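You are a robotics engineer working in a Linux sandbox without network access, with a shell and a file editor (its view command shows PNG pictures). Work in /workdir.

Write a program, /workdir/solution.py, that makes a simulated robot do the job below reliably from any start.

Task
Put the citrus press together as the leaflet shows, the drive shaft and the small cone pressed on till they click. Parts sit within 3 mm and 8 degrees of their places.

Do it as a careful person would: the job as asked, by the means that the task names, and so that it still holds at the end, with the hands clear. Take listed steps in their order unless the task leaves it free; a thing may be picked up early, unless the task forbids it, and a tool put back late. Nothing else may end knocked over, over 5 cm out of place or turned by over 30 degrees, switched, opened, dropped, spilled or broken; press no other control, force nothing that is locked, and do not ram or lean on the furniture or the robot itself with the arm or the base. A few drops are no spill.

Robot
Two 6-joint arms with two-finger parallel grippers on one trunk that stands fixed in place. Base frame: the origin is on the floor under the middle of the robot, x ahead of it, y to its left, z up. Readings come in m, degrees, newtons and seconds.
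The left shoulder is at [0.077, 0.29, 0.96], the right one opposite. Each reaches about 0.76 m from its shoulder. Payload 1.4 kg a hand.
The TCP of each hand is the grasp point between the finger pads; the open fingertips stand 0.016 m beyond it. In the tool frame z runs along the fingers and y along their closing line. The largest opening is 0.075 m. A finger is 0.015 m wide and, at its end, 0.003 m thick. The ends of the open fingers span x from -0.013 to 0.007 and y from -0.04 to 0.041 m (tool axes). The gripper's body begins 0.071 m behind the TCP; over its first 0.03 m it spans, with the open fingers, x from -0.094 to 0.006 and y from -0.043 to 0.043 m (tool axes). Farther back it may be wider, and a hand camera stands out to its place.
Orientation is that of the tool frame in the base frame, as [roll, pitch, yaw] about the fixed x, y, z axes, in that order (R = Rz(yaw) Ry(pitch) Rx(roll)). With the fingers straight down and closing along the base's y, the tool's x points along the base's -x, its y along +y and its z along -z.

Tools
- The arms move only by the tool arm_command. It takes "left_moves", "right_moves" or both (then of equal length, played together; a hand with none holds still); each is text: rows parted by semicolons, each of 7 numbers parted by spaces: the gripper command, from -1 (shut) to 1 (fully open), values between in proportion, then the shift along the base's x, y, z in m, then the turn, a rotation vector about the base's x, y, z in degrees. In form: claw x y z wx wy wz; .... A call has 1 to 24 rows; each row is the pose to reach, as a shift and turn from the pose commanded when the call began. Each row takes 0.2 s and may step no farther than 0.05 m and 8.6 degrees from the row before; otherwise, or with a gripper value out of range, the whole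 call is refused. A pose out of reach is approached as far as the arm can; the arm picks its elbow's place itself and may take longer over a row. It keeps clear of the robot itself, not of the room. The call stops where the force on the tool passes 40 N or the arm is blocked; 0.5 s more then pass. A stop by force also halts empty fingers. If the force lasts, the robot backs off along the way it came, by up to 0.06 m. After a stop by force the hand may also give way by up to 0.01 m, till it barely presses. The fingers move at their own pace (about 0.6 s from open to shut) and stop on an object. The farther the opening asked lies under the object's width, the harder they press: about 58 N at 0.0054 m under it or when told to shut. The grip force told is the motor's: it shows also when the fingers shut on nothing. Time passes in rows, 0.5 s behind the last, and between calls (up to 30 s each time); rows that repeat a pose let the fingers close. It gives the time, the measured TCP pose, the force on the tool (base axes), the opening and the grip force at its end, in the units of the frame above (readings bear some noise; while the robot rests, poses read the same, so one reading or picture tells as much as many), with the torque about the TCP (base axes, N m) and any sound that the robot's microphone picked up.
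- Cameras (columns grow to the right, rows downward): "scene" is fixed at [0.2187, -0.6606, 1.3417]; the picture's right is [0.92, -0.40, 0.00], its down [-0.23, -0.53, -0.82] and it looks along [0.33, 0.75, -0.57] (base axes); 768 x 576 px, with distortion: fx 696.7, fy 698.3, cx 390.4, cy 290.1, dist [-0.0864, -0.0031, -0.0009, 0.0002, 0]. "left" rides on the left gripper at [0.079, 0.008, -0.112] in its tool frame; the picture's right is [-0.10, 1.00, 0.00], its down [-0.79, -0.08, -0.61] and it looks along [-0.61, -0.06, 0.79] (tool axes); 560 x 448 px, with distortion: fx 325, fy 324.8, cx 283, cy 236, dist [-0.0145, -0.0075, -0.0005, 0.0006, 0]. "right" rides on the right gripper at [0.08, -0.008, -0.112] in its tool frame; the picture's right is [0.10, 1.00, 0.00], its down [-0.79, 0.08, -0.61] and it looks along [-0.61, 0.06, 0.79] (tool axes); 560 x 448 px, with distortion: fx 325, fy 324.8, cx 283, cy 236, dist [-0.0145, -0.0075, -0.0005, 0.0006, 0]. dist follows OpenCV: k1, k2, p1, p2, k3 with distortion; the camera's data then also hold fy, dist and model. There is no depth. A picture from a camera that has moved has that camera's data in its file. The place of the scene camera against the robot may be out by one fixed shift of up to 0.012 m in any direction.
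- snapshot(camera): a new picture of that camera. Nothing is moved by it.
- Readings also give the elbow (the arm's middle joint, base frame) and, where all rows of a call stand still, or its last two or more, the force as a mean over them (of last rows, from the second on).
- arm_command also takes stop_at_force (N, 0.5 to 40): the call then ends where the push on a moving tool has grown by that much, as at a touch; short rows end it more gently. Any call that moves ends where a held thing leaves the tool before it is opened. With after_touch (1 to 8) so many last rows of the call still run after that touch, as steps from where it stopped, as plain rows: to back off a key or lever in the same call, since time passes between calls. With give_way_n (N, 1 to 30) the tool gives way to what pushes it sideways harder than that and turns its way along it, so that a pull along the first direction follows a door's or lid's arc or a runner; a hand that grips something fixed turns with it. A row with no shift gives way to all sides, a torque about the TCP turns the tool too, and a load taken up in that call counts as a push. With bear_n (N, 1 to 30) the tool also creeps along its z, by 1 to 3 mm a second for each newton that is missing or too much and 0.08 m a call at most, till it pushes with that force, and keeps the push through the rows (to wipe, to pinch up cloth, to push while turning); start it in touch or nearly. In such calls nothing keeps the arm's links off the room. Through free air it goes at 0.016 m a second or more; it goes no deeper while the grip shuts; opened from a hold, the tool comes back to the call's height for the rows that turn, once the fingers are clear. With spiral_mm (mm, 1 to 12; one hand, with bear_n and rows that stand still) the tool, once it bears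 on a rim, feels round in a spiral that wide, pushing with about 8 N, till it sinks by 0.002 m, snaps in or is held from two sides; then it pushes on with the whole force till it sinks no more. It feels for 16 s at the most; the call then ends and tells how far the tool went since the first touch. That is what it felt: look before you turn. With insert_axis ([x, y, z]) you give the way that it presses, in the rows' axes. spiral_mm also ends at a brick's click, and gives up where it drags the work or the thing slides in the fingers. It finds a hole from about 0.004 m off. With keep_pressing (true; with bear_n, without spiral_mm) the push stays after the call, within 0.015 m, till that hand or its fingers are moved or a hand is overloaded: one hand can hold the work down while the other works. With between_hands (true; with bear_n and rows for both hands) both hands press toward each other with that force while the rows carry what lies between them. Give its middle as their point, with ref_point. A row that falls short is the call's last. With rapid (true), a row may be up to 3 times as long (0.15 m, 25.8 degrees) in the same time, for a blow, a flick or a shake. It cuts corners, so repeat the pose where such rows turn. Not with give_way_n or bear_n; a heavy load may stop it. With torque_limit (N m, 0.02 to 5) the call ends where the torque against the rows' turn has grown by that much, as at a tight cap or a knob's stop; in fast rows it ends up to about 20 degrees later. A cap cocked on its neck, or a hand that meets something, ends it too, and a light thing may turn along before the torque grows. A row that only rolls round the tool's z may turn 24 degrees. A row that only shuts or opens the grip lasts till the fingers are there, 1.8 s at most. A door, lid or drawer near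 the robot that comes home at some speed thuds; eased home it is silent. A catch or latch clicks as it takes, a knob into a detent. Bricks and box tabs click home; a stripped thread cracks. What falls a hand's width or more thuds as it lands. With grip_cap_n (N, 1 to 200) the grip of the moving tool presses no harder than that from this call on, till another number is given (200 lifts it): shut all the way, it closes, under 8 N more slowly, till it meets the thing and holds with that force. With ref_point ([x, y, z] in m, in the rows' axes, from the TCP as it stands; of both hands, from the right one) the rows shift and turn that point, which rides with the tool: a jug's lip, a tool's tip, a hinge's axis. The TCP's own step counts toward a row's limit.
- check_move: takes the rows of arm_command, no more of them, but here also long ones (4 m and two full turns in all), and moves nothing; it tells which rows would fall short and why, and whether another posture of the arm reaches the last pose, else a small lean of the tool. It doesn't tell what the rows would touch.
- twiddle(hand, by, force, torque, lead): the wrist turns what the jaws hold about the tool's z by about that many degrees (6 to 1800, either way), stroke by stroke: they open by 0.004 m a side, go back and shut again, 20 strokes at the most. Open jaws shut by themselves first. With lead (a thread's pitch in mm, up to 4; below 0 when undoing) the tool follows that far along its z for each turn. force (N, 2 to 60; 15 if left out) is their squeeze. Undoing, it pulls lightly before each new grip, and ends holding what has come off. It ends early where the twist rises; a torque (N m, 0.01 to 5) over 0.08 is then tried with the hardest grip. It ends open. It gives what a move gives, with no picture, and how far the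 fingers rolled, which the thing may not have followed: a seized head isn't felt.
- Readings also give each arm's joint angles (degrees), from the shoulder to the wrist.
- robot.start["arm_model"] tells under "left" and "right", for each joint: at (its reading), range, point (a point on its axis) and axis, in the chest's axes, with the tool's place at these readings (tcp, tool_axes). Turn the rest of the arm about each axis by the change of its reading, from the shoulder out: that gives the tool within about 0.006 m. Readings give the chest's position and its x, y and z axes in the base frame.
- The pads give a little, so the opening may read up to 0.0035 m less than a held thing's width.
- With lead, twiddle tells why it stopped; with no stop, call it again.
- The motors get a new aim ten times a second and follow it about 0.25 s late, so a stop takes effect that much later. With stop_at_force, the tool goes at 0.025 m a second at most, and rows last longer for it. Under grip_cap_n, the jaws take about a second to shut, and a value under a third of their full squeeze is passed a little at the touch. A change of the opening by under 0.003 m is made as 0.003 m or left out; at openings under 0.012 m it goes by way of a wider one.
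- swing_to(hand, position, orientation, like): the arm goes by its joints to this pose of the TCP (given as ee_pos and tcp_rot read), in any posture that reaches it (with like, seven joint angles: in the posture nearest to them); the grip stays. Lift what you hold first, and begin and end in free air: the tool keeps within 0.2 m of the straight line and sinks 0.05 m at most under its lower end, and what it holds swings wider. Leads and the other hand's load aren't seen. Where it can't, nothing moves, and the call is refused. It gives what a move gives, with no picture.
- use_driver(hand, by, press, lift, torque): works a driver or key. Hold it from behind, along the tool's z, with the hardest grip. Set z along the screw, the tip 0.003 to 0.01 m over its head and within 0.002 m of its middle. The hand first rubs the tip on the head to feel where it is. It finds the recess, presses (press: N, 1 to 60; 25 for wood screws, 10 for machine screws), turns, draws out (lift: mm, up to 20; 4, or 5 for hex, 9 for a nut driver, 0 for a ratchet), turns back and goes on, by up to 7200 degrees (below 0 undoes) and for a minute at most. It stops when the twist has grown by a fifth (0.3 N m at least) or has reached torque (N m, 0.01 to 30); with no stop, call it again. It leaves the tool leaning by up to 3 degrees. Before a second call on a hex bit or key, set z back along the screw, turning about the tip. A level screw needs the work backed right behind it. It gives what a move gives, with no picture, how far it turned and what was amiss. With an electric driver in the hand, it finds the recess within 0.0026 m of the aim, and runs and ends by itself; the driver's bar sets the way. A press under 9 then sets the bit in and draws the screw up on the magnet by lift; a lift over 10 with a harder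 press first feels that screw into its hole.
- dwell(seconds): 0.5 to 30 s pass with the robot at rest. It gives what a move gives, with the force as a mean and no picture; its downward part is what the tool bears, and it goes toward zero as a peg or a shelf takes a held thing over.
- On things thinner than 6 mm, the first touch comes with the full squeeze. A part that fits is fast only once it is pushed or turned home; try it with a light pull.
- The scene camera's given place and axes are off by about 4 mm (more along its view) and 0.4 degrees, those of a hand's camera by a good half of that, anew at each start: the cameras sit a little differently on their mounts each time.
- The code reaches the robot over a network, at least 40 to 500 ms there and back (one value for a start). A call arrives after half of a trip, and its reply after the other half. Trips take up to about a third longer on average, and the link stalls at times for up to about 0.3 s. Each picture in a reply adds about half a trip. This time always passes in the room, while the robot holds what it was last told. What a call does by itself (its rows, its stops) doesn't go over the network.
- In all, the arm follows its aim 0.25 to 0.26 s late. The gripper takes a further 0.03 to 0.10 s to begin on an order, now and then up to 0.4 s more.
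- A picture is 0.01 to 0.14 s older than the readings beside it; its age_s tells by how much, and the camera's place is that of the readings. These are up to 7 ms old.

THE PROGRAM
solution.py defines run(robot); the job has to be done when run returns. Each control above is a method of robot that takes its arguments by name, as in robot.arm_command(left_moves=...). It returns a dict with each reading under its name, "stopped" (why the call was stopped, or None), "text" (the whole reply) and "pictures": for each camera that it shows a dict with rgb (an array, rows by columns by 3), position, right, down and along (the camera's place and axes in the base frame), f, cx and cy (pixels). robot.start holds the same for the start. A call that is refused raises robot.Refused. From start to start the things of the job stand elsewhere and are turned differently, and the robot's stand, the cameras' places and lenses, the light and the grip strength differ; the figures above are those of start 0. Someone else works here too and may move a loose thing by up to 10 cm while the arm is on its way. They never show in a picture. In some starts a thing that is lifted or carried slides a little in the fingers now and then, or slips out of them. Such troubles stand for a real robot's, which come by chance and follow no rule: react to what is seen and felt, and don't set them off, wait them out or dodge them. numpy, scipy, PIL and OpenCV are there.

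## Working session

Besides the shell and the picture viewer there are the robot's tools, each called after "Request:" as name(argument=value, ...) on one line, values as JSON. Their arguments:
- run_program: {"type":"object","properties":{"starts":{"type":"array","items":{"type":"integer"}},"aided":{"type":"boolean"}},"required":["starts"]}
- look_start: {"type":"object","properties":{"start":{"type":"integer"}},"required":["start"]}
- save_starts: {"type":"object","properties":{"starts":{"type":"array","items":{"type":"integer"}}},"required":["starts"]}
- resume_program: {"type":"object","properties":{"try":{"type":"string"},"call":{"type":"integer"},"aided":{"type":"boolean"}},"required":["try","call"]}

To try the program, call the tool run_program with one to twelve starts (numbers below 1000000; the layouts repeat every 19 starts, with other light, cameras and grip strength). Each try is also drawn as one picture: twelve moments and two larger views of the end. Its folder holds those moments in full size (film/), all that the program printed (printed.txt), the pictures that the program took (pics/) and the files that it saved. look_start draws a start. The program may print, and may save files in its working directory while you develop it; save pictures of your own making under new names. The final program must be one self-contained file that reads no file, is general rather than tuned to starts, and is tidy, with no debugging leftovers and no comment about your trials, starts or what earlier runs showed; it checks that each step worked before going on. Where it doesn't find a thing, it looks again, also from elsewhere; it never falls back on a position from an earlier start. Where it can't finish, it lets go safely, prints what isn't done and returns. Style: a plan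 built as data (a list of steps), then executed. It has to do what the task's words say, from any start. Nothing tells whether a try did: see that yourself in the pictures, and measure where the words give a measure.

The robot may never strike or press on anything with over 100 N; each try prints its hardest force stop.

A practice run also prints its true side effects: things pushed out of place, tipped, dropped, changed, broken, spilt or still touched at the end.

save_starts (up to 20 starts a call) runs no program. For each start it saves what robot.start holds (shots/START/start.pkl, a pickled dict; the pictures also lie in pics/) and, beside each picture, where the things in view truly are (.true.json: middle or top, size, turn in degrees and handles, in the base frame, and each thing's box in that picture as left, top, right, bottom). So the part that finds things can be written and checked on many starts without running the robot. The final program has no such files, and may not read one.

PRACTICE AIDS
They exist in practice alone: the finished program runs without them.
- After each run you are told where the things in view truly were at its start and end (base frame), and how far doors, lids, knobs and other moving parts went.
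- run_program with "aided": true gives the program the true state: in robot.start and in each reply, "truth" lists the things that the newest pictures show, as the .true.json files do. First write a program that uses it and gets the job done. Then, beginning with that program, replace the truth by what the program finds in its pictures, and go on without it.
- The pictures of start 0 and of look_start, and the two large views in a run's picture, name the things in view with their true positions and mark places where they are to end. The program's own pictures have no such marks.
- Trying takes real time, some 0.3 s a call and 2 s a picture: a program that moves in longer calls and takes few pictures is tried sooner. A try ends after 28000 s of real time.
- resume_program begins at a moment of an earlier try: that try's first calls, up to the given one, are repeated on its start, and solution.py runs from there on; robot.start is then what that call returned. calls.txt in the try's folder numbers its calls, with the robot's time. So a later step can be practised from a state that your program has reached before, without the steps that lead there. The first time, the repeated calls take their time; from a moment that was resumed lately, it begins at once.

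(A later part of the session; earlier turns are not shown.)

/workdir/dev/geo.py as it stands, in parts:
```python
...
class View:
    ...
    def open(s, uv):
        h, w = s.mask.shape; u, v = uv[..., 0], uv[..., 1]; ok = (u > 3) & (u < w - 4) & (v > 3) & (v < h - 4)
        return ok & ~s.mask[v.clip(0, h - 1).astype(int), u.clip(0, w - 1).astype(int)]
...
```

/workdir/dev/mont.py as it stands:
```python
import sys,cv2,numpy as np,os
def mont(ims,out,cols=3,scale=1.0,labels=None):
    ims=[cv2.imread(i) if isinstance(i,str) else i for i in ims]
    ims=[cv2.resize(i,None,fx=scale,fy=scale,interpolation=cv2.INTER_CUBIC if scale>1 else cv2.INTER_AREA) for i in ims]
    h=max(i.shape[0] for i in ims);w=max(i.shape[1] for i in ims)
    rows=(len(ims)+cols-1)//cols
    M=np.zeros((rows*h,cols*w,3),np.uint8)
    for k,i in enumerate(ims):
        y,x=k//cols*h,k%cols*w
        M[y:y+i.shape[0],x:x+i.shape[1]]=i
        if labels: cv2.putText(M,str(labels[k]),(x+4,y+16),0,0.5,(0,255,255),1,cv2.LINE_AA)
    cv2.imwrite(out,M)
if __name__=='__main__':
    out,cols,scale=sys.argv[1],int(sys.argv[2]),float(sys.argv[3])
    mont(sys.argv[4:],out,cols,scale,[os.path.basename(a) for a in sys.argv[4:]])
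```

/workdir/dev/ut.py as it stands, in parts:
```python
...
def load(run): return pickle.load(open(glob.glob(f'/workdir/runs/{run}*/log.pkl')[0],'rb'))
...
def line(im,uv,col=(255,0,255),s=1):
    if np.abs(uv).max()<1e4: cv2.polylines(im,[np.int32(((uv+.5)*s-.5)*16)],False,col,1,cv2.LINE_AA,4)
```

View /workdir/tmp/a.png

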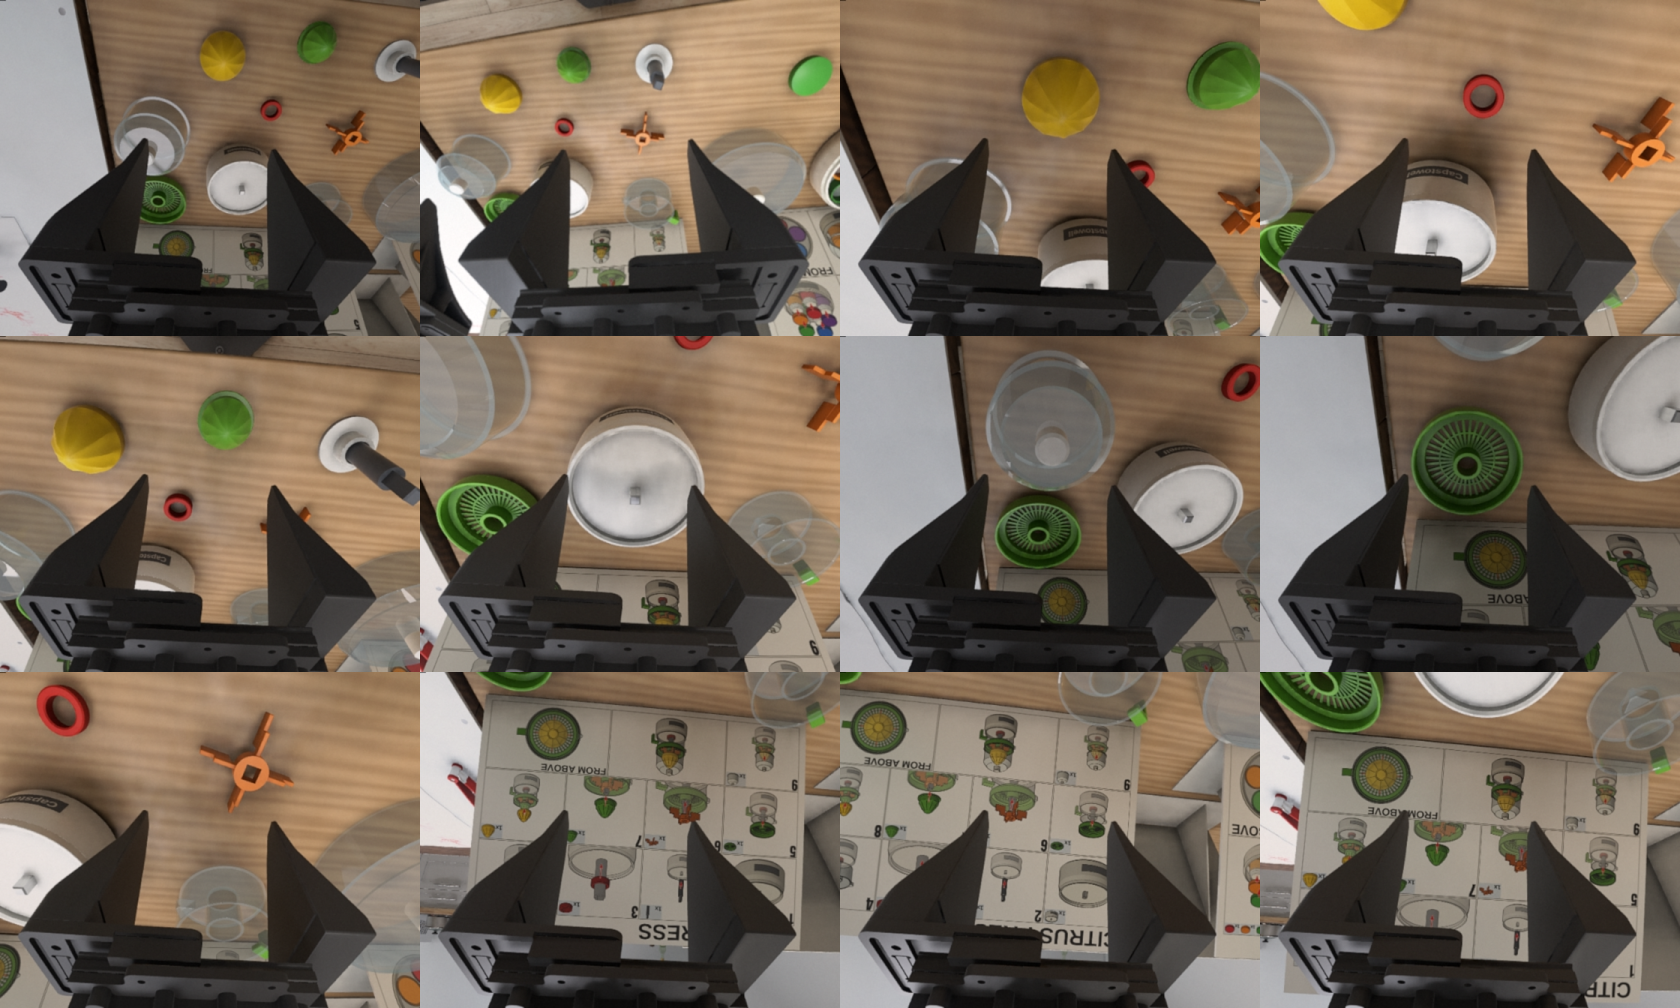

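```bash
mkdir -p /workdir/dev/src && cd /workdir/dev/src && cat > 10_math.py <<'E'
"""Puts the citrus press together as its leaflet shows.

The arms' readings are too coarse for the fits, so the program keeps a Kalman
filter of the arms' errors and the parts' poses, and feeds it by fitting edge
models of the parts to the pictures. PLAN lists the assembly steps; each one is
picked, set in its place and then checked by eye.
"""
import copy
from dataclasses import dataclass

import cv2
import numpy as np
from scipy.spatial import ConvexHull
from scipy.spatial.transform import Rotation

MM = 0.001
DEG = np.pi / 180
X, Y, Z = np.eye(3)
TABLE = 0.74


# ---------------------------------------------------------------- poses

def pose(position=(0, 0, 0), rotvec=(0, 0, 0)):
    T = np.eye(4)
    T[:3, :3] = cv2.Rodrigues(np.array(rotvec, float))[0]
    T[:3, 3] = position
    return T


def turn(axis, degrees):
    return pose(rotvec=axis * degrees * DEG)


def rotvec(T):
    return Rotation.from_matrix(T[:3, :3]).as_rotvec()


def offset(T):
    """The shift and the rotation vector of a pose, as six numbers."""
    return np.r_[T[:3, 3], rotvec(T)]


def inverse(T):
    return np.linalg.inv(T)


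def carry(T, points):
    return points @ T[:3, :3].T + T[:3, 3]


def adjoint(T):
    """Takes a small shift and turn from the frame T to the frame that T is given in."""
    A = np.zeros((6, 6))
    A[:3, :3] = A[3:, 3:] = T[:3, :3]
    A[:3, 3:] = np.cross(T[:3, 3], T[:3, :3].T).T
    return A


def heading(T):
    return np.arctan2(T[1, 0] - T[0, 1], T[0, 0] + T[1, 1]) / DEG


def tilt(T):
    return np.arccos(np.clip(T[2, 2], -1, 1)) / DEG


def wrap(degrees, period=360):
    return (degrees + period / 2) % period - period / 2


def variance(side, height, lean, spin):
    """Covariance of a pose from standard deviations in mm and degrees."""
    return np.diag(np.square([side * MM, side * MM, height * MM, lean * DEG, lean * DEG, spin * DEG]))


# ---------------------------------------------------------------- arm kinematics

SIDE = {'left': 1, 'right': -1}
OTHER = {'left': 'right', 'right': 'left'}
JOINT_LOW = np.array([-148, -88, 16, -88, 2, -118.0])
JOINT_HIGH = np.array([173, 118, 175, 88, 178, 118.0])
UPPER_ARM, FOREARM, WRIST = np.array([0, 0, 0.264]), np.array([0.245, 0, 0.06]), np.array([0, 0, -0.074])
FLANGE_TO_TCP = pose((-0.044, 0, -0.1663)) @ turn(Y, 180)
FULL_OPENING = 0.075


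def shoulder(hand):
    return np.array([0.06, 0.3 * SIDE[hand], 0.96])


def joint_axes(hand):
    return -SIDE[hand] * Z, Y, Y, Y, SIDE[hand] * X, SIDE[hand] * Z


def link_poses(hand, joints):
    """The frames of the six joints and of the TCP."""
    links = shoulder(hand), 0.02 * X, UPPER_ARM, FOREARM, WRIST, (0, 0, 0)
    frames = [np.eye(4)]
    for link, axis, angle in zip(links, joint_axes(hand), joints - np.array([0, 0, 90, 90, 90, 0])):
        frames.append(frames[-1] @ pose(link, axis * angle * DEG))
    return frames[1:] + [frames[-1] @ FLANGE_TO_TCP]


def joints_for(hand, tcp):
    """Joint angles for a TCP pose; out of reach, the elbow's angle falls below its range."""
    flange = tcp @ inverse(FLANGE_TO_TCP)
    wrist = flange[:3, 3] - shoulder(hand)
    swing = np.arctan2(wrist[1], wrist[0]) / DEG
    G = turn(Z, -swing) @ flange
    pitch, roll, spin = np.arctan2(G[0, 2], G[2, 2]), -np.arcsin(G[1, 2]), np.arctan2(G[1, 0], G[1, 1])
    out = np.hypot(wrist[0], wrist[1]) - 0.02 - WRIST[2] * np.sin(pitch)
    up = wrist[2] - WRIST[2] * np.cos(pitch)
    upper, fore = UPPER_ARM[2], np.linalg.norm(FOREARM)
    bend = np.arccos(np.clip((out ** 2 + up ** 2 - upper ** 2 - fore ** 2) / (2 * upper * fore), -1, 1))
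    lift = np.arctan2(out, up) - np.arctan2(fore * np.sin(bend), upper + fore * np.cos(bend))
    elbow = bend + np.arctan2(FOREARM[2], FOREARM[0])
    side = SIDE[hand]
    return np.array([-side * swing * DEG, lift, elbow, pitch + np.pi - lift - elbow,
                     np.pi / 2 + side * roll, side * spin]) / DEG


def joint_room(joints):
    """Degrees left to the nearest joint limit; an arm close to stretched counts as close to one."""
    room = np.minimum(joints - JOINT_LOW, JOINT_HIGH - joints)
    room[2] *= 0.4
    return room.min()


def hand_pose(position, yaw, lean):
    """Fingers down, closing across the direction yaw and leaning forward along it."""
    return pose(position, Z * yaw * DEG) @ turn(Y, 180 - lean)


def bearing(hand, point):
    return np.arctan2(point[1] - shoulder(hand)[1], point[0] - shoulder(hand)[0]) / DEG


E
cat > 20_shapes.py <<'E'
# ---------------------------------------------------------------- shapes (given in mm)

def box(xs, ys, zs, yaw=0):
    return carry(turn(Z, yaw), np.array([(x, y, z) for x in xs for y in ys for z in zs], float))


def box_edges(*boxes):
    return [b[[i, i + k]] for b in boxes for i in range(8) for k in (1, 2, 4) if not i & k]


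def arc(radius, height, start, end, count):
    angles = np.linspace(start, end, count) * DEG
    return np.c_[radius * np.cos(angles), radius * np.sin(angles), np.full(count, height)]


class Shape:
    """A turned body with convex blocks on it.

    A row of the profile holds radius, height, how well that circle shows as an edge, and how
    well the outline from there to the next row does. Lines are further edges that show.
    """

    def __init__(self, profile=(), blocks=(), lines=(), clear=False, grow=0.0):
        rows = np.array(profile, float).reshape(-1, 4)
        self.profile, self.circle_weight, self.side_weight = rows[:, :2] * MM, rows[:, 2], rows[:, 3]
        steps = np.diff(self.profile, axis=0)
        self.normals = steps[:, ::-1] * (1, -1) / np.linalg.norm(steps, axis=1)[:, None]
        self.hulls = [ConvexHull(np.array(block) * MM) for block in blocks]
        self.planes = [np.unique(hull.equations.round(7), axis=0) for hull in self.hulls]
        self.segments = np.array([pair for line in lines for pair in zip(line[:-1], line[1:])]).reshape(-1, 2, 3) * MM
        self.clear, self.grow = clear, grow * MM
        corners = np.vstack([arc(r, z, 0, 315, 8) for r, z in self.profile] + [hull.points for hull in self.hulls])
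        self.middle = (corners.min(0) + corners.max(0)) / 2
        self.size = np.linalg.norm(corners - self.middle, axis=1).max()
        self.height = corners[:, 2].max()
        self.radius = self.profile[:, 0].max(initial=0)

    def edges(self, eye, spacing):
        """Points on the edges as seen from eye: places, directions, weights, and which are on lines."""
        found = []
        for (r, z), weight in zip(self.profile, self.circle_weight):
            if weight:
                points = arc(r, z, 0, 360, int(np.clip(2 * np.pi * r / spacing, 12, 100)) + 1)[1:]
                found.append((points, np.cross(Z, points) / r, weight, False))
        straight = [(a, b, 1.0, True) for a, b in self.segments]
        distance, azimuth = np.hypot(eye[0], eye[1]) + 1e-9, np.arctan2(eye[1], eye[0])
        for i in np.nonzero(self.side_weight)[0]:
            (r0, z0), (r1, z1), (nr, nz) = self.profile[i], self.profile[i + 1], self.normals[i]
            cosine = (r0 - nz * (eye[2] - z0) / nr) / distance
            if abs(cosine) < 1:
                for angle in azimuth + np.arccos(cosine) * np.array([1, -1]):
                    out = np.array([np.cos(angle), np.sin(angle), 0])
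                    straight.append((r0 * out + z0 * Z, r1 * out + z1 * Z, self.side_weight[i], False))
        for a, b, weight, is_line in straight:
            length = np.linalg.norm(b - a)
            count = int(np.clip(length / spacing * (1.4 if is_line else 1), 1, 24))
            along = (np.arange(count)[:, None] + 1) / (count + 1)
            found.append((a + along * (b - a), np.tile((b - a) / length, (count, 1)), weight, is_line))
        return (np.vstack([f[0] for f in found]), np.vstack([f[1] for f in found]),
                *(np.concatenate([np.full(len(f[0]), f[k]) for f in found]) for k in (2, 3)))

    def hides(self, points, eye):
        """Which of the points lie behind this shape, seen from eye."""
        length = np.linalg.norm(eye - points, axis=1)
        rays = (eye - points) / length[:, None]
        hit = np.zeros(len(points), bool)
        miss = np.linalg.norm(np.cross(self.middle - points, rays), axis=1)
        near = np.nonzero(miss < self.size + self.grow)[0]
        if len(near):
            with np.errstate(all='ignore'):
                if len(self.profile) and not self.clear:
                    hit[near] = self.profile_hit(points[near], rays[near])
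                for planes in self.planes:
                    rate = rays[near] @ planes[:, :3].T
                    t = (self.grow - 0.2 * MM - planes[:, 3] - points[near] @ planes[:, :3].T) / rate
                    enter = np.where(rate < 0, t, 0).max(1)
                    leave = np.where(rate >= 0, t, np.inf).min(1)
                    hit[near] |= (enter < leave) & (leave < length[near])
        return hit

    def profile_hit(self, points, rays):
        pp, pr, rr = ((a[:, :2] * b[:, :2]).sum(1) for a, b in ((points, points), (points, rays), (rays, rays)))
        outward = np.r_[self.normals[:1], self.normals[:-1] + self.normals[1:], self.normals[-1:]].clip(-1, 1)
        core = self.profile - 0.2 * MM * outward
        hit = np.zeros(len(points), bool)
        for (r0, z0), (r1, z1), nz in zip(core[:-1], core[1:], self.normals[:, 1]):
            if abs(nz) > 0.99:
                t = (z0 - points[:, 2]) / rays[:, 2]
                square = pp + 2 * t * pr + t * t * rr
                hit |= (t > 0.6 * MM) & ((square - r0 ** 2) * (square - r1 ** 2) < 0)
                continue
            slope = (r1 - r0) / (z1 - z0)
            e, g = r0 + slope * (points[:, 2] - z0), slope * rays[:, 2]
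            a, b, c = rr - g * g, pr - e * g, pp - e * e
            root = np.sqrt(b * b - a * c)
            for t in ((root - b) / a, (-root - b) / a):
                z = points[:, 2] + t * rays[:, 2]
                hit |= (t > 0.6 * MM) & ((z - z0) * (z - z1) < 0)
        return hit

    def distance(self, points):
        """Distance of each point from the surface, negative inside."""
        best = np.full(len(points), np.inf)
        if len(self.profile):
            spot = np.c_[np.hypot(points[:, 0], points[:, 1]), points[:, 2]][:, None]
            start, step = self.profile, np.roll(self.profile, -1, axis=0) - self.profile
            along = (((spot - start) * step).sum(2) / (step ** 2).sum(1)).clip(0, 1)
            best = np.linalg.norm(spot - start - along[..., None] * step, axis=2).min(1)
            with np.errstate(all='ignore'):
                level = (spot[..., 1] - start[:, 1]) / step[:, 1]
                crossed = (level >= 0) & (level < 1) & (start[:, 0] + level * step[:, 0] > spot[..., 0])
            best[crossed.sum(1) % 2 == 1] *= -1
        for planes in self.planes:
            best = np.minimum(best, (points @ planes[:, :3].T + planes[:, 3]).max(1))
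        return best

    def skin(self, spacing):
        """Points spread over the surface."""
        points = [arc(r, z, 0, 360, int(7 * r / spacing) + 3) for r, z in self.profile]
        for hull in self.hulls:
            for corners in hull.points[hull.simplices]:
                n = int(np.ptp(corners, axis=0).max() / spacing * 1.5) + 1
                points.append(np.array([(i, j, n - i - j) for i in range(n + 1) for j in range(n + 1 - i)]) @ corners / n)
        points = np.vstack(points)
        return points[np.unique(np.rint(points / spacing), axis=0, return_index=True)[1]]


def finger(side):
    def section(z, back, thick):
        return box((back, 7), (0, side * thick), (z,))
    tip, neck, knee, root = section(14, -5, 2), section(-14.5, -24.5, 6.4), section(-37, -41, 15), section(-57, -94, 23)
    outer = np.array([(6.5, 1.1, 12.6), (7.2, 6.4, -14.5), (7.6, 23, -57)]) * (1, side, 1)
    inner = np.array([(6.5, 1.1, 12.6), (-4.4, 0, 12.7), (-41, 0, -37)]) * (1, side, 1)
    return Shape(blocks=[np.r_[tip, neck], np.r_[neck, knee], np.r_[knee, root, section(-72, -94, 23)]],
                 lines=[outer, inner], grow=1.2)


FINGERS = {1: finger(1), -1: finger(-1)}
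PALM = Shape(blocks=[box((-94, 8), (-52, 52), (-100, -61)), box((-80, -8), (-36, 36), (-205, -100))], grow=2)
CAMERA = Shape(blocks=[box((72, 104), (-16, 16), (-140, -109)), box((-8, 80), (-6, 6), (-150, -135))], grow=2)
ARM_LINKS = {1: Shape(blocks=[box((-40, 40), (-45, 45), (-40, 304))], grow=8),
             2: Shape(blocks=[box((-40, 280), (-40, 40), (-10, 100))], grow=8),
             3: Shape(blocks=[box((-45, 45), (-40, 40), (-110, 35))], grow=8)}

STUB = box((-4, 4), (-4, 4), (50, 63))
LABEL = np.r_[arc(55.2, 16, -121, -59, 9), arc(55.2, 30, -59, -121, 9), arc(55.2, 16, -121, -121, 1)]
SQUARE = box((-5, 5), (-5, 5), (66.3, 90.3))
HANDLE = [box((48.5, 71.5), (-6.8, 6.8), (42, 49.8)), box((65.5, 71), (-6.8, 6.8), (12, 42))]
BLADES = [box(xs, (-1.4, 1.4), zs, yaw) for yaw in (0, 90, 180, 270)
          for xs, zs in (((12, 27), (15, 24)), ((14.6, 37), (0, 15)))]
WIPER_HOLE = arc(7.5, 27, 45, 405, 5)

SHAPES = {
    'base': Shape([(0, 0, 0, 0), (51, 0, 0, 0), (55.1, 6, 1, 1), (55.1, 40, 0, 1), (53, 50, 0, 1), (53, 57, 1, 0),
                   (50.3, 57, .5, 0), (48.7, 54.8, .5, 0), (48.7, 50, 1, 0), (0, 50, 0, 0)],
                  [STUB], box_edges(STUB) + [LABEL]),
    'shaft holder': Shape([(0, 0, 0, 0), (26, 0, 1, 1), (26, 5.2, 1, 0), (13.8, 5.2, 1, 1), (13.8, 22, 1, 0),
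                           (10.4, 22, 1, 0), (10.4, 5, 0, 0), (0, 5, 0, 0)]),
    'drive shaft': Shape([(0, 0, 0, 0), (9, 0, 1, 1), (9, 66.3, 1, 0), (0, 66.3, 0, 0)], [SQUARE], box_edges(SQUARE)),
    'seal ring': Shape([(9.7, 0, 0, 0), (15, 0.3, 1, 1), (15, 10.5, 1, 0), (9.6, 10.5, 1, 0), (9.6, 0.3, 1, 0)]),
    'jug': Shape([(15.7, 0, 0, 0), (48, 0, 0, 0), (48, 3.5, 1, 1), (48, 51.6, 1, 0), (45.3, 51.6, 1, 0),
                  (45.3, 3.5, 1, 0), (18.6, 3.5, 0, 1), (18.6, 43.6, 1, 0), (15.6, 43.6, 1, 0), (15.6, 3.5, 1, 0)],
                 HANDLE, box_edges(*HANDLE), clear=True),
    'strainer': Shape([(9.7, 0, 0, 0), (43.5, 0, 1, 0), (44.5, 7, 0, 0), (50.8, 7, 1, 1), (50.8, 23.7, 1, 0),
                       (48, 23.7, 1, 0), (48, 10, 1, 0), (40.4, 10, 1, 0), (40.4, 3, 0, 0), (13.2, 3, 1, 1),
                       (13.2, 18, 1, 0), (9.6, 18, 1, 0), (9.6, 0.1, 0, 0)]),
    'wiper': Shape([(5.4, 15, 0, 0), (12, 15, 1, 1), (12, 27, 1, 0), (5.4, 27, 0, 0)],
                   BLADES, box_edges(*BLADES) + [WIPER_HOLE]),
    'small cone': Shape([(0, 0, 0, 0), (24.5, 0, 1, 0), (24.5, 2.8, 1, 0), (21, 2.8, 1, 1), (21, 13.6, 1, .4),
                         (16.3, 23, 0, .4), (9.1, 33, 0, .4), (2.8, 38, 0, 0), (0, 38, 0, 0)]),
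    'large cone': Shape([(0, 0, 0, 0), (29, 0, 1, 1), (29, 12.2, 1, .4), (23.8, 26, 0, .4), (14.1, 41, 0, .4),
                         (3.5, 49.5, 0, 0), (0, 49.5, 0, 0)]),
    'dust cover': Shape([(0, 0, 0, 0), (45, 0, 1, 0), (47, 9, 0, 0), (51.3, 10.2, 1, 0), (47.3, 10.2, 1, 1),
                         (47.3, 62.2, 1, 1), (35, 78.3, 1, 0), (11, 78.3, 1, 1), (11, 92.4, 1, 0), (9.2, 94.4, 1, 0),
                         (0, 94.4, 0, 0)], clear=True),
    'yoghurt dome': Shape([(0, 0, 0, 0), (92.5, 0, 1, 1), (92.5, 45, 1, 1), (70, 68, 1, 0), (11, 68, 0, 1),
                           (11, 83, 1, 0), (0, 83, 0, 0)], clear=True),
}


def arm_bodies(hand, joints, tcp, opening):
    """The shapes of one arm with their poses."""
    links = link_poses(hand, joints)
    return ([(FINGERS[side], tcp @ pose(side * opening / 2 * Y)) for side in FINGERS] + [(PALM, tcp), (CAMERA, tcp)]
            + [(shape, links[i]) for i, shape in ARM_LINKS.items()])


E
cat > 30_belief.py <<'E'
# ---------------------------------------------------------------- what is known, and how well

JOINT_ERRORS = np.array([0.8, 1.2, 1.2, 2.5, 2.5, 2.5, 0.08]) * DEG
SWING_PLAY = 0.21 * DEG
SAG = variance(2.5, 2.5, 0.5, 0.5)


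class Belief:
    """An iterated Kalman filter over a tree of frames.

    Each frame has a pose in its parent's frame and six error terms. The root of an arm has seven
    instead: the offsets of its joints and the play of the first one.
    """

    def __init__(self):
        self.parent, self.local, self.slot = {}, {}, {}
        self.joints, self.slack, self.opening = {}, {}, {}
        self.cov = np.zeros((0, 0))

    def copy(self):
        twin = copy.copy(self)
        twin.__dict__ = {key: value.copy() for key, value in self.__dict__.items()}
        return twin

    def put(self, name, parent, local, cov):
        """Adds a frame, or starts it afresh."""
        if name not in self.slot:
            self.slot[name] = slice(len(self.cov), len(self.cov) + len(cov))
            self.cov = np.pad(self.cov, (0, len(cov)))
        slot = self.slot[name]
        self.parent[name], self.local[name] = parent, local
        self.cov[slot] = self.cov[:, slot] = 0
        self.cov[slot, slot] = cov

    def forget(self, name):
        self.parent.pop(name, None)

    def knows(self, name):
        return name in self.parent and (self.parent[name] is None or self.knows(self.parent[name]))

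    def loosen(self, name, cov):
        self.cov[self.slot[name], self.slot[name]] += cov

    def add_arm(self, hand, tcp, opening):
        self.put(hand + ' arm', None, np.r_[np.zeros(6), SWING_PLAY], np.diag(JOINT_ERRORS ** 2))
        self.put(hand, hand + ' arm', np.eye(4), SAG)
        self.joints[hand], self.slack[hand], self.opening[hand] = joints_for(hand, tcp), 0.0, opening

    def follow(self, hand, tcp, opening):
        """Takes in new readings. The part of the error that depends on the posture fades with the motion."""
        joints = joints_for(hand, tcp)
        step = joints - self.joints[hand]
        self.opening[hand] = opening
        if np.abs(step).max() < 0.02:
            return
        slack = np.clip(self.slack[hand] - step[0] / 0.3, -0.5, 0.5)
        kept = np.exp(-0.5 * step @ step / 50 ** 2)
        slot = self.slot[hand]
        self.cov[slot] *= kept
        self.cov[:, slot] *= kept
        self.loosen(hand, SAG * (1 - kept ** 2) + variance(0.25 + 0.4 * abs(slack - self.slack[hand]), 0.25, 0.06, 0.1))
        rest = offset(self.local[hand]) * kept
        self.local[hand], self.joints[hand], self.slack[hand] = pose(rest[:3], rest[3:]), joints, slack

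    def joint_errors(self, hand):
        errors = self.local[hand + ' arm'] / DEG
        return errors[:6] + np.eye(6)[0] * errors[6] * self.slack[hand]

    def reading_for(self, hand, tcp):
        """The joint readings at which the TCP truly has this pose."""
        return joints_for(hand, tcp @ inverse(self.local[hand])) - self.joint_errors(hand)

    def tcp_at(self, hand, joints):
        return link_poses(hand, joints + self.joint_errors(hand))[-1] @ self.local[hand]

    def linearised(self, name):
        """A frame's pose in the room and how each error term moves it."""
        slope = np.zeros((6, len(self.cov)))
        if name is None:
            return np.eye(4), slope
        if name.endswith(' arm'):
            hand = name.split()[0]
            links = link_poses(hand, self.joints[hand] + self.joint_errors(hand))
            axes = np.array([T[:3, :3] @ axis for T, axis in zip(links, joint_axes(hand))])
            twists = np.c_[np.cross([T[:3, 3] for T in links[:6]], axes), axes]
            slope[:, self.slot[name]] = np.r_[twists, twists[:1] * self.slack[hand]].T
            return links[-1], slope
        T, slope = self.linearised(self.parent[name])
        T = T @ self.local[name]
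        slope[:, self.slot[name]] += adjoint(T)
        return T, slope

    def relative(self, name, frame):
        """The pose of name in frame, and how the error terms move it in its own axes."""
        (T, slope), (origin, origin_slope) = self.linearised(name), self.linearised(frame)
        return inverse(origin) @ T, adjoint(inverse(T)) @ (slope - origin_slope)

    def where(self, name, frame=None):
        return self.relative(name, frame)[0]

    def doubt(self, name, frame):
        slope = self.relative(name, frame)[1]
        return slope @ self.cov @ slope.T

    def attach(self, name, parent):
        """Lets a frame ride with another parent from now on."""
        local, slope = self.relative(name, parent)
        change = np.eye(len(self.cov))
        change[self.slot[name]] = slope
        self.parent[name], self.local[name], self.cov = parent, local, change @ self.cov @ change.T

    def shifted(self, errors):
        twin = self.copy()
        for name in self.parent:
            e = errors[self.slot[name]]
            twin.local[name] = self.local[name] + e if len(e) == 7 else self.local[name] @ pose(e[:3], e[3:])
        return twin

    def told(self, name, frame, at, info, pull=np.zeros(6), noise=np.zeros((6, 6)), rounds=3):
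        """The belief after a measurement of name in frame, given in information form round the pose at.

        Also gives the squared Mahalanobis length of the change.
        """
        errors, result = np.zeros(len(self.cov)), self
        for _ in range(rounds):
            T, slope = result.relative(name, frame)
            cross = self.cov @ slope.T
            blend = np.linalg.inv(np.eye(6) + info @ (slope @ cross + noise))
            force = blend @ (pull - info @ (offset(inverse(at) @ T) - slope @ errors))
            errors = cross @ force
            result = self.shifted(errors)
        cov = self.cov - cross @ blend @ info @ cross.T
        result.cov = (cov + cov.T) / 2
        return result, force @ slope @ errors

    def things(self):
        return [name for name in SHAPES if self.knows(name)]

    def bodies(self):
        """Every shape that can hide or be hit, as (owner, shape, pose)."""
        found = [(name, SHAPES[name], self.where(name)) for name in self.things()]
        for hand, joints in self.joints.items():
            found += [(hand, shape, T) for shape, T in arm_bodies(hand, joints, self.where(hand), self.opening[hand])]
        return found


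E
cd /workdir; python - <<'E'
import sys; sys.path.insert(0,'dev')
from ut import *
L=load('005'); o=L[0][2]
print({k:v for k,v in o.items() if k not in('pictures','truth','text','arm_model')})
print({k:v for k,v in o['pictures']['left'].items() if k!='rgb'})
print(L[5][0],L[5][2].get('text'))
print(L[1][2]['text'])
print([t['name'] for t in o['truth']])
print(o['truth'][0])
E
```

```text
{'stopped': None, 't': 0.0, 'left_ee_pos': [0.3063, 0.1314, 0.9768], 'left_tcp_rot': [-179.9, -0.1, 179.9], 'left_wrist_force': [-0.5, 0.7, 0.1], 'left_ft_torque': [0.01, 0.02, -0.01], 'left_grip_width': 0.075, 'left_gripper_force': 0.0, 'left_joint angles': [30.1, 14.0, 0.0, 89.6, 76.5, 89.9, 30.0], 'left_elbow': [0.1328, 0.258, 1.2161], 'right_ee_pos': [0.3337, -0.2092, 0.9767], 'right_tcp_rot': [180.0, -0.5, 180.0], 'right_wrist_force': [-0.3, -0.6, -0.1], 'right_ft_torque': [-0.02, 0.02, -0.01], 'right_grip_width': 0.075, 'right_gripper_force': 0.1, 'right_joint angles': [15.9, 13.1, 0.0, 90.8, 76.6, 89.9, 15.9], 'right_elbow': [0.137, -0.278, 1.217], 'chest position': [0.0001, 0.0, 0.9599], 'chest axes': [[1.0, -0.0002, 0.0], [0.0002, 1.0, 0.0], [0.0, 0.0, 1.0]]}
{'position': array([0.2283, 0.1392, 1.0886]), 'right': array([ 0.0991,  0.995 , -0.0016]), 'down': array([ 0.7879, -0.0776,  0.6109]), 'along': array([ 0.6078, -0.0618, -0.7917]), 'f': 325.0, 'cx': 283.0, 'cy': 236.0, 'fy': 324.8, 'dist': array([-0.0145, -0.0075, -0.0005,  0.0006,  0.    ]), 'model': 'radial', 'age_s': 0.109}
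snapshot taken
t: 3.0
left_ee_pos: [0.2492, 0.4496, 0.9694]
left_tcp_rot: [179.7, 9.7, -150.1]
left_wrist_force: [0.0, -1.3, -0.9]
left_ft_torque: [0.01, -0.01, 0.01]
left_grip_width: 0.075
left_gripper_force: 0.1
left_joint angles: [-37.7, -6.2, 0.0, 111.9, 64.6, 89.0, -7.6]
left_elbow: [0.0531, 0.295, 1.2221]
right_ee_pos: [0.3338, -0.2092, 0.9767]
right_tcp_rot: [180.0, -0.5, 179.9]
right_wrist_force: [0.1, 0.0, 0.6]
right_ft_torque: [-0.01, -0.02, -0.01]
right_grip_width: 0.075
right_gripper_force: 0.1
right_joint angles: [15.9, 13.1, 0.0, 90.8, 76.6, 89.9, 15.9]
right_elbow: [0.137, -0.278, 1.217]
left joints allow a turn about the tool's z of: [110.0, -130.0]
chest position: [0.0001, 0.0, 0.9599]
chest axes: [[1.0, 0.0, 0.0], [0.0, 1.0, 0.0], [0.0, 0.0, 1.0]]
['citrus press base', 'seal ring', 'juice jug', 'pulp strainer', 'pulp wiper', 'large cone', 'dust cover', 'drive shaft', 'small cone', 'shaft holder', 'green jar lid', 'clear dome', 'red jar lid', 'leaflet']
{'name': 'citrus press base', 'centre': [0.514, -0.085, 0.772], 'size': [0.11, 0.11, 0.064], 'yaw': -86.0, 'tilt': 0, 'foot_top_z': [0.74, 0.804]}
```

```bash
cd /workdir/dev/src && python - <<'E'
s=open('30_belief.py').read()
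s=s.replace('''    def where(self, name, frame=None):
        return self.relative(name, frame)[0]
''','''    def where(self, name, frame=None):
        if frame:
            return inverse(self.where(frame)) @ self.where(name)
        if name in SIDE:
            return self.tcp_at(name, self.joints[name])
        return np.eye(4) if name is None else self.where(self.parent[name]) @ self.local[name]
''')
open('30_belief.py','w').write(s)
E
cat > 40_vision.py <<'E'
# ---------------------------------------------------------------- pictures

# Log ratios red/green and green/blue with their spreads, then the range of log brightness against the table's.
COLOURS = {
    'wood': (0.21, 0.29, 0.07, 0.09, -9, 9),
    'red': (1.0, 0.13, 0.3, 0.22, -9, 9),
    'orange': (0.55, 0.62, 0.17, 0.22, -9, 9),
    'yellow': (0.2, 1.3, 0.14, 0.4, -9, 9),
    'green': (-0.36, 0.8, 0.22, 0.35, -9, 9),
    'white': (0.01, 0.03, 0.07, 0.09, 0.1, 9),
    'glass': (0.05, 0.08, 0.07, 0.09, -0.6, 0.45),
    'dark': (0.07, 0.08, 0.14, 0.16, -9, -0.35),
}
# Level slices through each thing that show its colour: colour, inner and outer radius, height.
SLICES = {
    'base': [('white', 8, 45, 51)],
    'shaft holder': [('white', 15, 25, 5)],
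    'drive shaft': [('dark', 0, 6, 30), ('dark', 0, 6, 55), ('dark', 0, 4, 78)],
    'seal ring': [('red', 10.5, 14, 8)],
    'jug': [('glass', 0, 44, 20)],
    'strainer': [('green', 40, 49, 12), ('green', 12, 40, 4)],
    'wiper': [('orange', 7, 11, 24)],
    'small cone': [('green', 0, 18, 12)],
    'large cone': [('yellow', 0, 25, 12)],
    'dust cover': [('glass', 0, 44, 40), ('white', 0, 8, 88)],
    'yoghurt dome': [('glass', 0, 85, 25), ('white', 0, 8, 78)],
}
# Things that aren't round: the turn after which they look the same, and coloured spots that tell their heading.
HEADINGS = {
    'base': (360, 'dark', arc(55.6, 23, -118, -62, 9)),
    'drive shaft': (90, 'dark', arc(7, 90.6, 45, 315, 4)),
    'jug': (360, 'green', np.array([(x, 0, 50) for x in (52, 57, 62, 67, 70)])),
    'wiper': (90, 'orange', np.r_[arc(20, 24.4, 0, 270, 4), arc(25, 24.4, 0, 270, 4), arc(34, 15.4, 0, 270, 4)]),
}
CELL = 2 * MM
GRID = np.stack(np.meshgrid(np.arange(0.1, 0.8, CELL), np.arange(-0.45, 0.6, CELL), [TABLE], indexing='ij'), -1)[:, :, 0]
FIT_NOISE = variance(0.12, 0.12, 0.12, 0.3)
LYING_LOOSE = variance(7, 0.2, 0.1, 8)


@dataclass
class Outline:
    """The visible edge points of a thing in a picture."""
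    pixels: np.ndarray
    normals: np.ndarray
    weights: np.ndarray
    on_line: np.ndarray
    flow: np.ndarray        # how each pixel moves with the thing's pose

    def slopes(self):
        return np.einsum('ni,nij->nj', self.normals, self.flow)


class View:
    """One picture, and the ways to find and measure things in it."""

    def __init__(self, camera, picture):
        self.camera, self.lens, self.data = camera, camera + ' lens', picture
        rgb = picture['rgb'].astype(np.float32)
        self.image = cv2.GaussianBlur(rgb, (0, 0), 0.6)
        soft = cv2.GaussianBlur(rgb, (0, 0), 1.0)
        self.gx, self.gy = cv2.Sobel(soft, -1, 1, 0, scale=0.125), cv2.Sobel(soft, -1, 0, 1, scale=0.125)
        logs = np.log(self.image + 8)
        self.tone = np.dstack([logs[..., 0] - logs[..., 1], logs[..., 1] - logs[..., 2], logs.mean(2)])
        wood = self.likeness(self.tone, 'wood') > 0.7
        self.tone[..., 2] -= np.median(self.tone[..., 2][wood]) if wood.sum() > 2000 else 4.8

    @staticmethod
    def likeness(tone, colour):
        a, b, spread_a, spread_b, darkest, brightest = COLOURS[colour]
        gap = ((tone[..., 0] - a) / spread_a) ** 2 + ((tone[..., 1] - b) / spread_b) ** 2
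        gap += ((tone[..., 2] - tone[..., 2].clip(darkest, brightest)) / 0.12) ** 2
        return 1 / (1 + (gap / 2) ** 2)

    def pixel(self, points):
        depth = np.maximum(points[..., 2], 1e-3)
        x, y = points[..., 0] / depth, points[..., 1] / depth
        k1, k2, p1, p2 = self.data['dist'][:4]
        r2 = np.minimum(x * x + y * y, 2)
        gain = 1 + k1 * r2 + k2 * r2 * r2
        return np.stack([self.data['f'] * (x * gain + 2 * p1 * x * y + p2 * (r2 + 2 * x * x)) + self.data['cx'],
                         self.data['fy'] * (y * gain + p1 * (r2 + 2 * y * y) + 2 * p2 * x * y) + self.data['cy']], -1)

    @staticmethod
    def sample(image, pixels):
        at = pixels.reshape(len(pixels), -1, 2).astype(np.float32)
        values = cv2.remap(image, at[..., 0], at[..., 1], cv2.INTER_CUBIC, borderMode=cv2.BORDER_REPLICATE)
        return values.reshape(*pixels.shape[:-1], -1)

    def framed(self, pixels):
        return ((pixels > 3) & (pixels < np.array(self.image.shape[1::-1]) - 4)).all(-1)

    def visible(self, belief, name, points, through_itself=False):
        """Which points of a thing are in the picture with nothing known before them."""
        lens, T = belief.where(self.lens), belief.where(name)
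        points = carry(T, points)
        seen = self.framed(self.pixel(carry(inverse(lens), points)))
        for owner, shape, frame in belief.bodies():
            own_camera = owner == self.camera and shape is CAMERA
            if seen.any() and not own_camera and not (through_itself and owner == name):
                into = inverse(frame)
                seen[seen] = ~shape.hides(carry(into, points[seen]), carry(into, lens[:3, 3]))
        return seen

    def outline(self, belief, name):
        T = belief.where(name, self.lens)
        spacing = 4 * np.linalg.norm(T[:3, 3]) / self.data['f']
        if name in SIDE:
            both = [FINGERS[side].edges(Z, spacing) for side in FINGERS]
            points, along, weights, on_line = (np.concatenate(pair) for pair in zip(*both))
            points[:, 1] += np.repeat(list(FINGERS), len(points) // 2) * belief.opening[name] / 2
        else:
            points, along, weights, on_line = SHAPES[name].edges(inverse(T)[:3, 3], spacing)
        seen = self.visible(belief, name, points, through_itself=name in SIDE)
        if seen.sum() < 12:
            return None
        points, along = points[seen], along[seen]
        pixels = self.pixel(carry(T, points))
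        flow = np.stack([(self.pixel(carry(T, points + 1e-5 * e)) - pixels) * 1e5 for e in (X, Y, Z)], 2)
        tangents = np.einsum('nij,nj->ni', flow, along)
        normals = tangents[:, ::-1] * (-1, 1) / (np.linalg.norm(tangents, axis=1)[:, None] + 1e-9)
        return Outline(pixels, normals, weights[seen], on_line[seen],
                       np.concatenate([flow, np.cross(points[:, None], flow)], 2))

    def match(self, outline, window):
        """For each edge point, how far along its normal the picture's edge lies, and how surely."""
        steps = np.arange(-np.ceil(2.5 * window) - 1.5, np.ceil(2.5 * window) + 1.6, 0.5)
        across = outline.pixels[:, None] + steps[:, None] * outline.normals[:, None]
        tangents = outline.normals[:, None, ::-1] * (1, -1)
        profile = sum(self.sample(self.image, across + k * tangents) for k in (-1, 0, 1)) / 3
        rise = np.linalg.norm(profile[:, 2:] - profile[:, :-2], axis=2)
        a, b, c = rise[:, :-2], rise[:, 1:-1], rise[:, 2:]
        peak = (b > a) & (b >= c)
        places = steps[2:-2] + peak * 0.25 * (a - c) / np.minimum(a - 2 * b + c, -1e-3)
        strength = peak * b * b / (b * b + 36) * np.sqrt(b / (rise.max(1, keepdims=True) + 1e-6))
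        strength *= np.exp(-0.5 * (places / window) ** 2)
        total = strength.sum(1)
        return (strength * places).sum(1) / (total + 1e-9), total / (total + 0.15)

    def edginess(self, pixels, normals, reach=0):
        """How clearly the picture has an edge across each normal, for every shift up to reach pixels."""
        steps = np.arange(-reach, reach + 1)
        u, v = np.rint(pixels).astype(int).T
        rows = (v[:, None, None] + steps[:, None]).clip(0, self.image.shape[0] - 1)
        columns = (u[:, None, None] + steps).clip(0, self.image.shape[1] - 1)
        gx, gy, (nx, ny) = self.gx[rows, columns], self.gy[rows, columns], normals.T.astype(np.float32)[..., None, None, None]
        across, along = ((gx * nx + gy * ny) ** 2).sum(3), ((gx * ny - gy * nx) ** 2).sum(3)
        return across / (across + 4 * along + 16)

    def colour_share(self, belief, name, colour, points, through_itself=True):
        """How much the visible ones of these points have the colour, and how many are visible."""
        points = points[self.visible(belief, name, points, through_itself)]
        if not len(points):
            return 0.0, 0
        tone = self.sample(self.tone, self.pixel(carry(belief.where(name, self.lens), points)))
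        return self.likeness(tone, colour).mean(), len(points)

    def told(self, belief, guess, name, outline, gaps, sureness, window):
        """The belief after measuring the gaps between the picture's edges and the outline of the guess."""
        weights = outline.weights * sureness
        weights = weights / (1 + weights.sum() / 50) / (0.55 * window) ** 2
        slopes = outline.slopes()
        return belief.told(name, self.lens, guess.where(name, self.lens), slopes.T @ (slopes * weights[:, None]),
                           slopes.T @ (weights * gaps), FIT_NOISE, rounds=2)

    def refine(self, belief, guess, name, windows):
        """Pulls the outline onto the picture's edges. Gives the new belief and the quality of the fit."""
        for window in windows:
            outline = self.outline(guess, name)
            if outline is None:
                return belief, 0.0
            gaps, sureness = self.match(outline, window)
            guess, surprise = self.told(belief, guess, name, outline, gaps, sureness, window)
        fitting = self.edginess(outline.pixels, outline.normals)[:, 0, 0] * np.exp(-0.5 * (gaps / 0.7) ** 2)
        return guess, np.average(fitting, weights=outline.weights) / (1 + (surprise / 40) ** 2)

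    def fit(self, belief, name, round_only=False):
        """Seeks a thing as far round its believed place as the doubt allows. Gives the belief and the quality."""
        outline = self.outline(belief, name)
        if outline is None:
            return belief, None
        doubt = belief.doubt(name, self.lens)
        flow = outline.flow.mean(0)
        spread = flow @ doubt @ flow.T + np.eye(2)
        slopes = outline.slopes() - outline.normals @ flow
        warp = np.sqrt(np.einsum('ni,ij,nj->n', slopes, doubt, slopes).mean())
        windows = [w for w in (4, 3, 2.2, 1.6) if w < 1.5 * warp] + [1.5, 1.2, 0.9, 0.7, 0.7]
        reach = int(min(3 * np.sqrt(spread.diagonal().max()), 60))
        if reach < 5:
            return self.refine(belief, belief, name, windows)
        some = slice(None, None, 1 + len(outline.pixels) // 120)
        score = np.average(self.edginess(outline.pixels[some], outline.normals[some], reach), 0, outline.weights[some])
        score = cv2.GaussianBlur(score, (0, 0), np.clip(warp / 2, 0.3, 2))
        shifts = np.dstack(np.meshgrid(*[np.arange(-reach, reach + 1)] * 2))
        score /= 1 + (np.einsum('rci,ij,rcj->rc', shifts, np.linalg.inv(spread), shifts) / 16) ** 2
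        results = []
        for row, column in peaks(score, 3, 3, 0.75):
            gaps = outline.normals @ shifts[row, column]
            guess = self.told(belief, belief, name, outline, gaps, 1.0, 2 + 3 * warp)[0]
            results.append(self.refine(belief, guess, name, windows))
        return max(results, key=lambda result: result[1], default=(belief, 0.0))

    def colour_fit(self, belief, name):
        shares = [self.colour_share(belief, name, colour, MM * np.vstack(
            [arc(r, z, 0, 330, 12) for r in np.linspace(inner, outer, 3)])) for colour, inner, outer, z in SLICES[name]]
        return np.mean([share for share, count in shares if count] or [1.0])

    def best_heading(self, belief, name):
        """The belief with the thing turned about its axis to where it fits the picture best, and that score."""
        period, colour, spots = HEADINGS[name]
        best, guess = (belief, 0.0), belief.copy()
        for angle in np.arange(0, period, 6):
            guess.local[name] = belief.local[name] @ turn(Z, angle)
            share, count = self.colour_share(guess, name, colour, spots * MM, through_itself=False)
            outline = self.outline(guess, name) if share > 0.15 or period < 360 else None
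            if outline and outline.on_line.any():
                edges = self.edginess(outline.pixels[outline.on_line], outline.normals[outline.on_line]).mean()
                score = edges + share * count / len(spots)
                if score > best[1]:
                    best = belief.copy(), score
                    best[0].local[name] = guess.local[name]
        return best

    def candidates(self, belief, name, count):
        """Places on the table where the picture shows the thing's colours and circles."""
        into = inverse(belief.where(self.lens))

        def plan_view(image, height):
            pixels = self.pixel(carry(into, GRID + height * Z))
            return self.sample(image, pixels) * self.framed(pixels)[..., None].astype(np.float32)

        shape = SHAPES[name]
        steps = np.arange(-int(shape.radius / CELL) - 2, int(shape.radius / CELL) + 3) * CELL
        dx, dy = np.meshgrid(steps, steps, indexing='ij')
        radius, angle = np.hypot(dx, dy), np.arctan2(dy, dx)
        colour_score = circle_score = 0
        for colour, inner, outer, height in SLICES[name]:
            disc = (radius >= inner * MM) & (radius <= outer * MM)
            colour_score += cv2.filter2D(self.likeness(plan_view(self.tone, height * MM), colour), -1, disc / disc.sum())
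        for (r, z), weight in zip(shape.profile, shape.circle_weight):
            if weight:
                above = plan_view(self.image, z)
                gx, gy = cv2.Sobel(above, -1, 0, 1, scale=0.125), cv2.Sobel(above, -1, 1, 0, scale=0.125)
                norm = (gx * gx + gy * gy).sum(2) + 16
                ring = np.exp(-0.5 * ((radius - r) / CELL) ** 2)
                ring *= weight / shape.circle_weight.sum() / ring.sum()
                circle_score += cv2.filter2D((gx * gx - gy * gy).sum(2) / norm, -1, ring * np.cos(2 * angle))
                circle_score += cv2.filter2D(2 * (gx * gy).sum(2) / norm, -1, ring * np.sin(2 * angle))
        score = colour_score / len(SLICES[name]) * (circle_score + 0.1)
        for other in belief.things():
            if other != name and belief.parent[other] is None and {name, other} != {'drive shaft', 'shaft holder'}:
                apart = np.linalg.norm(GRID[..., :2] - belief.where(other)[:2, 3], axis=2)
                score[apart < SHAPES[other].radius + shape.radius - 12 * MM] = 0
        return [GRID[spot] for spot in peaks(score, count, 4, 0.4) if score[spot] > 0.03]

    def try_at(self, belief, name, parent, local, cov):
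        """Fits a thing that may be near the given pose. Gives the belief and the quality."""
        trial = belief.copy()
        trial.put(name, parent, local, cov)
        fitted, quality = self.fit(trial, name)
        if quality and name in HEADINGS:
            spin = heading(self.best_heading(fitted, name)[0].local[name]) - heading(local)
            trial.put(name, parent, local @ turn(Z, spin), cov)
            fitted, quality = self.fit(trial, name)
        return fitted, quality and quality * min(1, self.colour_fit(fitted, name) / 0.6)

    def find(self, belief, name):
        """Seeks a thing anywhere on the table. Gives the belief and the quality."""
        results = [self.try_at(belief, name, None, pose(place), LYING_LOOSE) for place in self.candidates(belief, name, 4)]
        return max((result for result in results if result[1]), key=lambda result: result[1], default=(belief, 0.0))


def peaks(score, count, apart, share):
    """The highest local maxima of a map that reach a share of its top, as (row, column)."""
    score = score.astype(np.float32)
    tops = (score >= cv2.dilate(score, np.ones((2 * apart + 1,) * 2))) & (score > share * score.max())
    return sorted(zip(*np.nonzero(tops)), key=lambda spot: -score[spot])[:count]


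def read_pose(reading, hand):
    return pose(reading[hand + '_ee_pos'], Rotation.from_euler('xyz', reading[hand + '_tcp_rot'], degrees=True).as_rotvec())


def first_belief(start):
    belief = Belief()
    for camera, picture in start['pictures'].items():
        axes = np.array([picture['right'], picture['down'], picture['along']]).T
        lens = pose(picture['position'], Rotation.from_matrix(axes).as_rotvec())
        if camera in SIDE:
            tcp = read_pose(start, camera)
            belief.add_arm(camera, tcp, start[camera + '_grip_width'])
            belief.put(camera + ' lens', camera, inverse(tcp) @ lens, variance(2.5, 3.5, 0.3, 0.3))
        else:
            belief.put(camera + ' lens', None, lens, variance(7, 8, 0.4, 0.4))
    return belief


E
cd /workdir; cat > dev/build.sh <<'E'
#!/bin/bash
# build.sh [extra files]: solution.py = sources + extras; dev/sol.py = sources only (for offline tests)
cd /workdir; cat dev/src/*.py > dev/sol.py; cat dev/src/*.py "$@" > solution.py
E
chmod +x dev/build.sh; cat dev/src/*.py > dev/sol.py
cat > dev/dv.py <<'E'
import sys,time,pickle,glob,json; sys.path.insert(0,'/workdir/dev')
from sol import *
from mont import mont
np.set_printoptions(precision=4, suppress=True, linewidth=200)
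TN={'citrus press base':'base','juice jug':'jug','pulp strainer':'strainer','pulp wiper':'wiper','clear dome':'yoghurt dome'}
def load(run): return pickle.load(open(sorted(glob.glob(f'/workdir/runs/{run}*/log.pkl'))[0],'rb'))
def truth_of(lst): return {TN.get(t['name'],t['name']):t for t in lst}
def shot(s):
    st=pickle.load(open(f'/workdir/shots/{s}/start.pkl','rb')); T={}
    for f in glob.glob(f'/workdir/shots/{s}/pics/*.true.json'):
        d=json.load(open(f)); T.update(truth_of(d if isinstance(d,list) else d.get('things',d.get('truth',[]))))
    return st,T
def draw(v,b,names=None,around=None,size=500,zoom=None,flip=True):
    names=names or b.things()+([v.camera] if v.camera in SIDE else [])
    f=-1 if v.camera in SIDE and flip else 1; h,w=v.image.shape[:2]
    if around is None: k=(zoom or 1); dim=(int(w*k),int(h*k)); c=np.array([w-1,h-1])/2
    else:
        P=v.pixel(carry(b.where(around,v.lens),SHAPES[around].skin(0.005))); lo,hi=P.min(0),P.max(0); c=(lo+hi)/2; k=zoom or size/((hi-lo).max()*1.15+14); dim=(size,size)
    k*=f; M=np.array([[k,0,dim[0]/2-k*c[0]],[0,k,dim[1]/2-k*c[1]]])
    im=cv2.warpAffine(np.ascontiguousarray(v.data['rgb'][:,:,::-1]),M,dim,flags=cv2.INTER_CUBIC)
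    for n in names:
        if n=='-': continue
        o=v.outline(b,n)
        if o is None: continue
        for p in o.pixels@M[:,:2].T+M[:,2]: cv2.circle(im,tuple(np.int32(p*16)),16 if abs(k)>1.6 else 8,(255,0,255) if n not in('seal ring','wiper') else (255,255,0),-1,cv2.LINE_AA,4)
    return im
E
cat > tmp/t1.py <<'E'
import sys; sys.path.insert(0,'dev')
from dv import *
ORDER=['base','strainer','large cone','wiper','seal ring','small cone','shaft holder','drive shaft','dust cover','jug','yoghurt dome']
ims=[]
for s in map(int,sys.argv[1:]):
    st,T=shot(s); b=first_belief(st); v=View('scene',st['pictures']['scene']); t0=time.time(); out=[]
    for n in ORDER:
        if n=='drive shaft':
            if not b.knows('shaft holder'): continue
            f,q=v.try_at(b,n,'shaft holder',pose(5*MM*Z),variance(.7,.3,.7,8))
        else: f,q=v.find(b,n)
        if q:
            e=(f.where(n)[:2,3]-T[n]['centre'][:2])*1000 if n in T else np.zeros(2)
            dy=' %d'%wrap(heading(f.where(n))-T[n]['yaw'],HEADINGS[n][0]) if n in HEADINGS and n in T else ''
            out.append('%s %.2f(%d%s)'%(n.split()[-1][:3]+n[0],q,np.hypot(*e),dy))
            if q>0.25: b=f
        else: out.append(n[:4]+' -')
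    print(s,'%.0fs'%(time.time()-t0),' '.join(out)); ims.append(draw(v,b))
mont(ims[:6],'tmp/a.png',3,0.8)
E
python tmp/t1.py 0 1 2 3 4 5
```

```text
0 6s basb 0.72(11 -1) strs 0.75(11) conl 0.76(12) wipw 0.52(13 0) rins 0.78(13) cons 0.69(12) hols 0.66(14) shad 0.72(14 8) covd 0.52(11) jugj 0.37(8 0) domy 0.24(15)
1 7s basb 0.58(11 0) strs 0.60(11) conl 0.81(13) wipw 0.52(9 -1) rins 0.75(10) cons 0.61(11) hols 0.63(11) shad 0.59(11 0) covd 0.25(655) jugj 0.50(13 3) domy 0.35(6)
2 6s basb 0.74(13 0) strs 0.69(13) conl 0.72(15) wipw 0.55(15 0) rins 0.74(15) cons 0.62(15) hols 0.71(15) shad 0.65(15 0) covd 0.22(522) jugj 0.43(17 7) domy 0.26(24)
3 6s basb 0.67(17 0) strs 0.69(18) conl 0.67(19) wipw 0.47(15 0) rins 0.75(13) cons 0.70(16) hols 0.68(15) shad 0.51(14 21) covd 0.36(313) jugj 0.26(364 -105) domy 0.36(13)
4 5s basb 0.65(4 -7) strs 0.76(3) conl 0.35(306) wipw 0.50(5 0) rins 0.80(4) cons 0.31(703) hols 0.29(530) shad 0.01(529 16) covd 0.44(4) jugj 0.18(200 -57) domy 0.31(7)
5 5s basb 0.65(7 0) strs 0.72(7) conl 0.72(7) wipw 0.22(17 0) rins 0.67(7) cons 0.10(487) hols 0.28(204) shad 0.07(203 2) covd 0.50(6) jugj 0.24(244 -54) domy 0.30(0)
```

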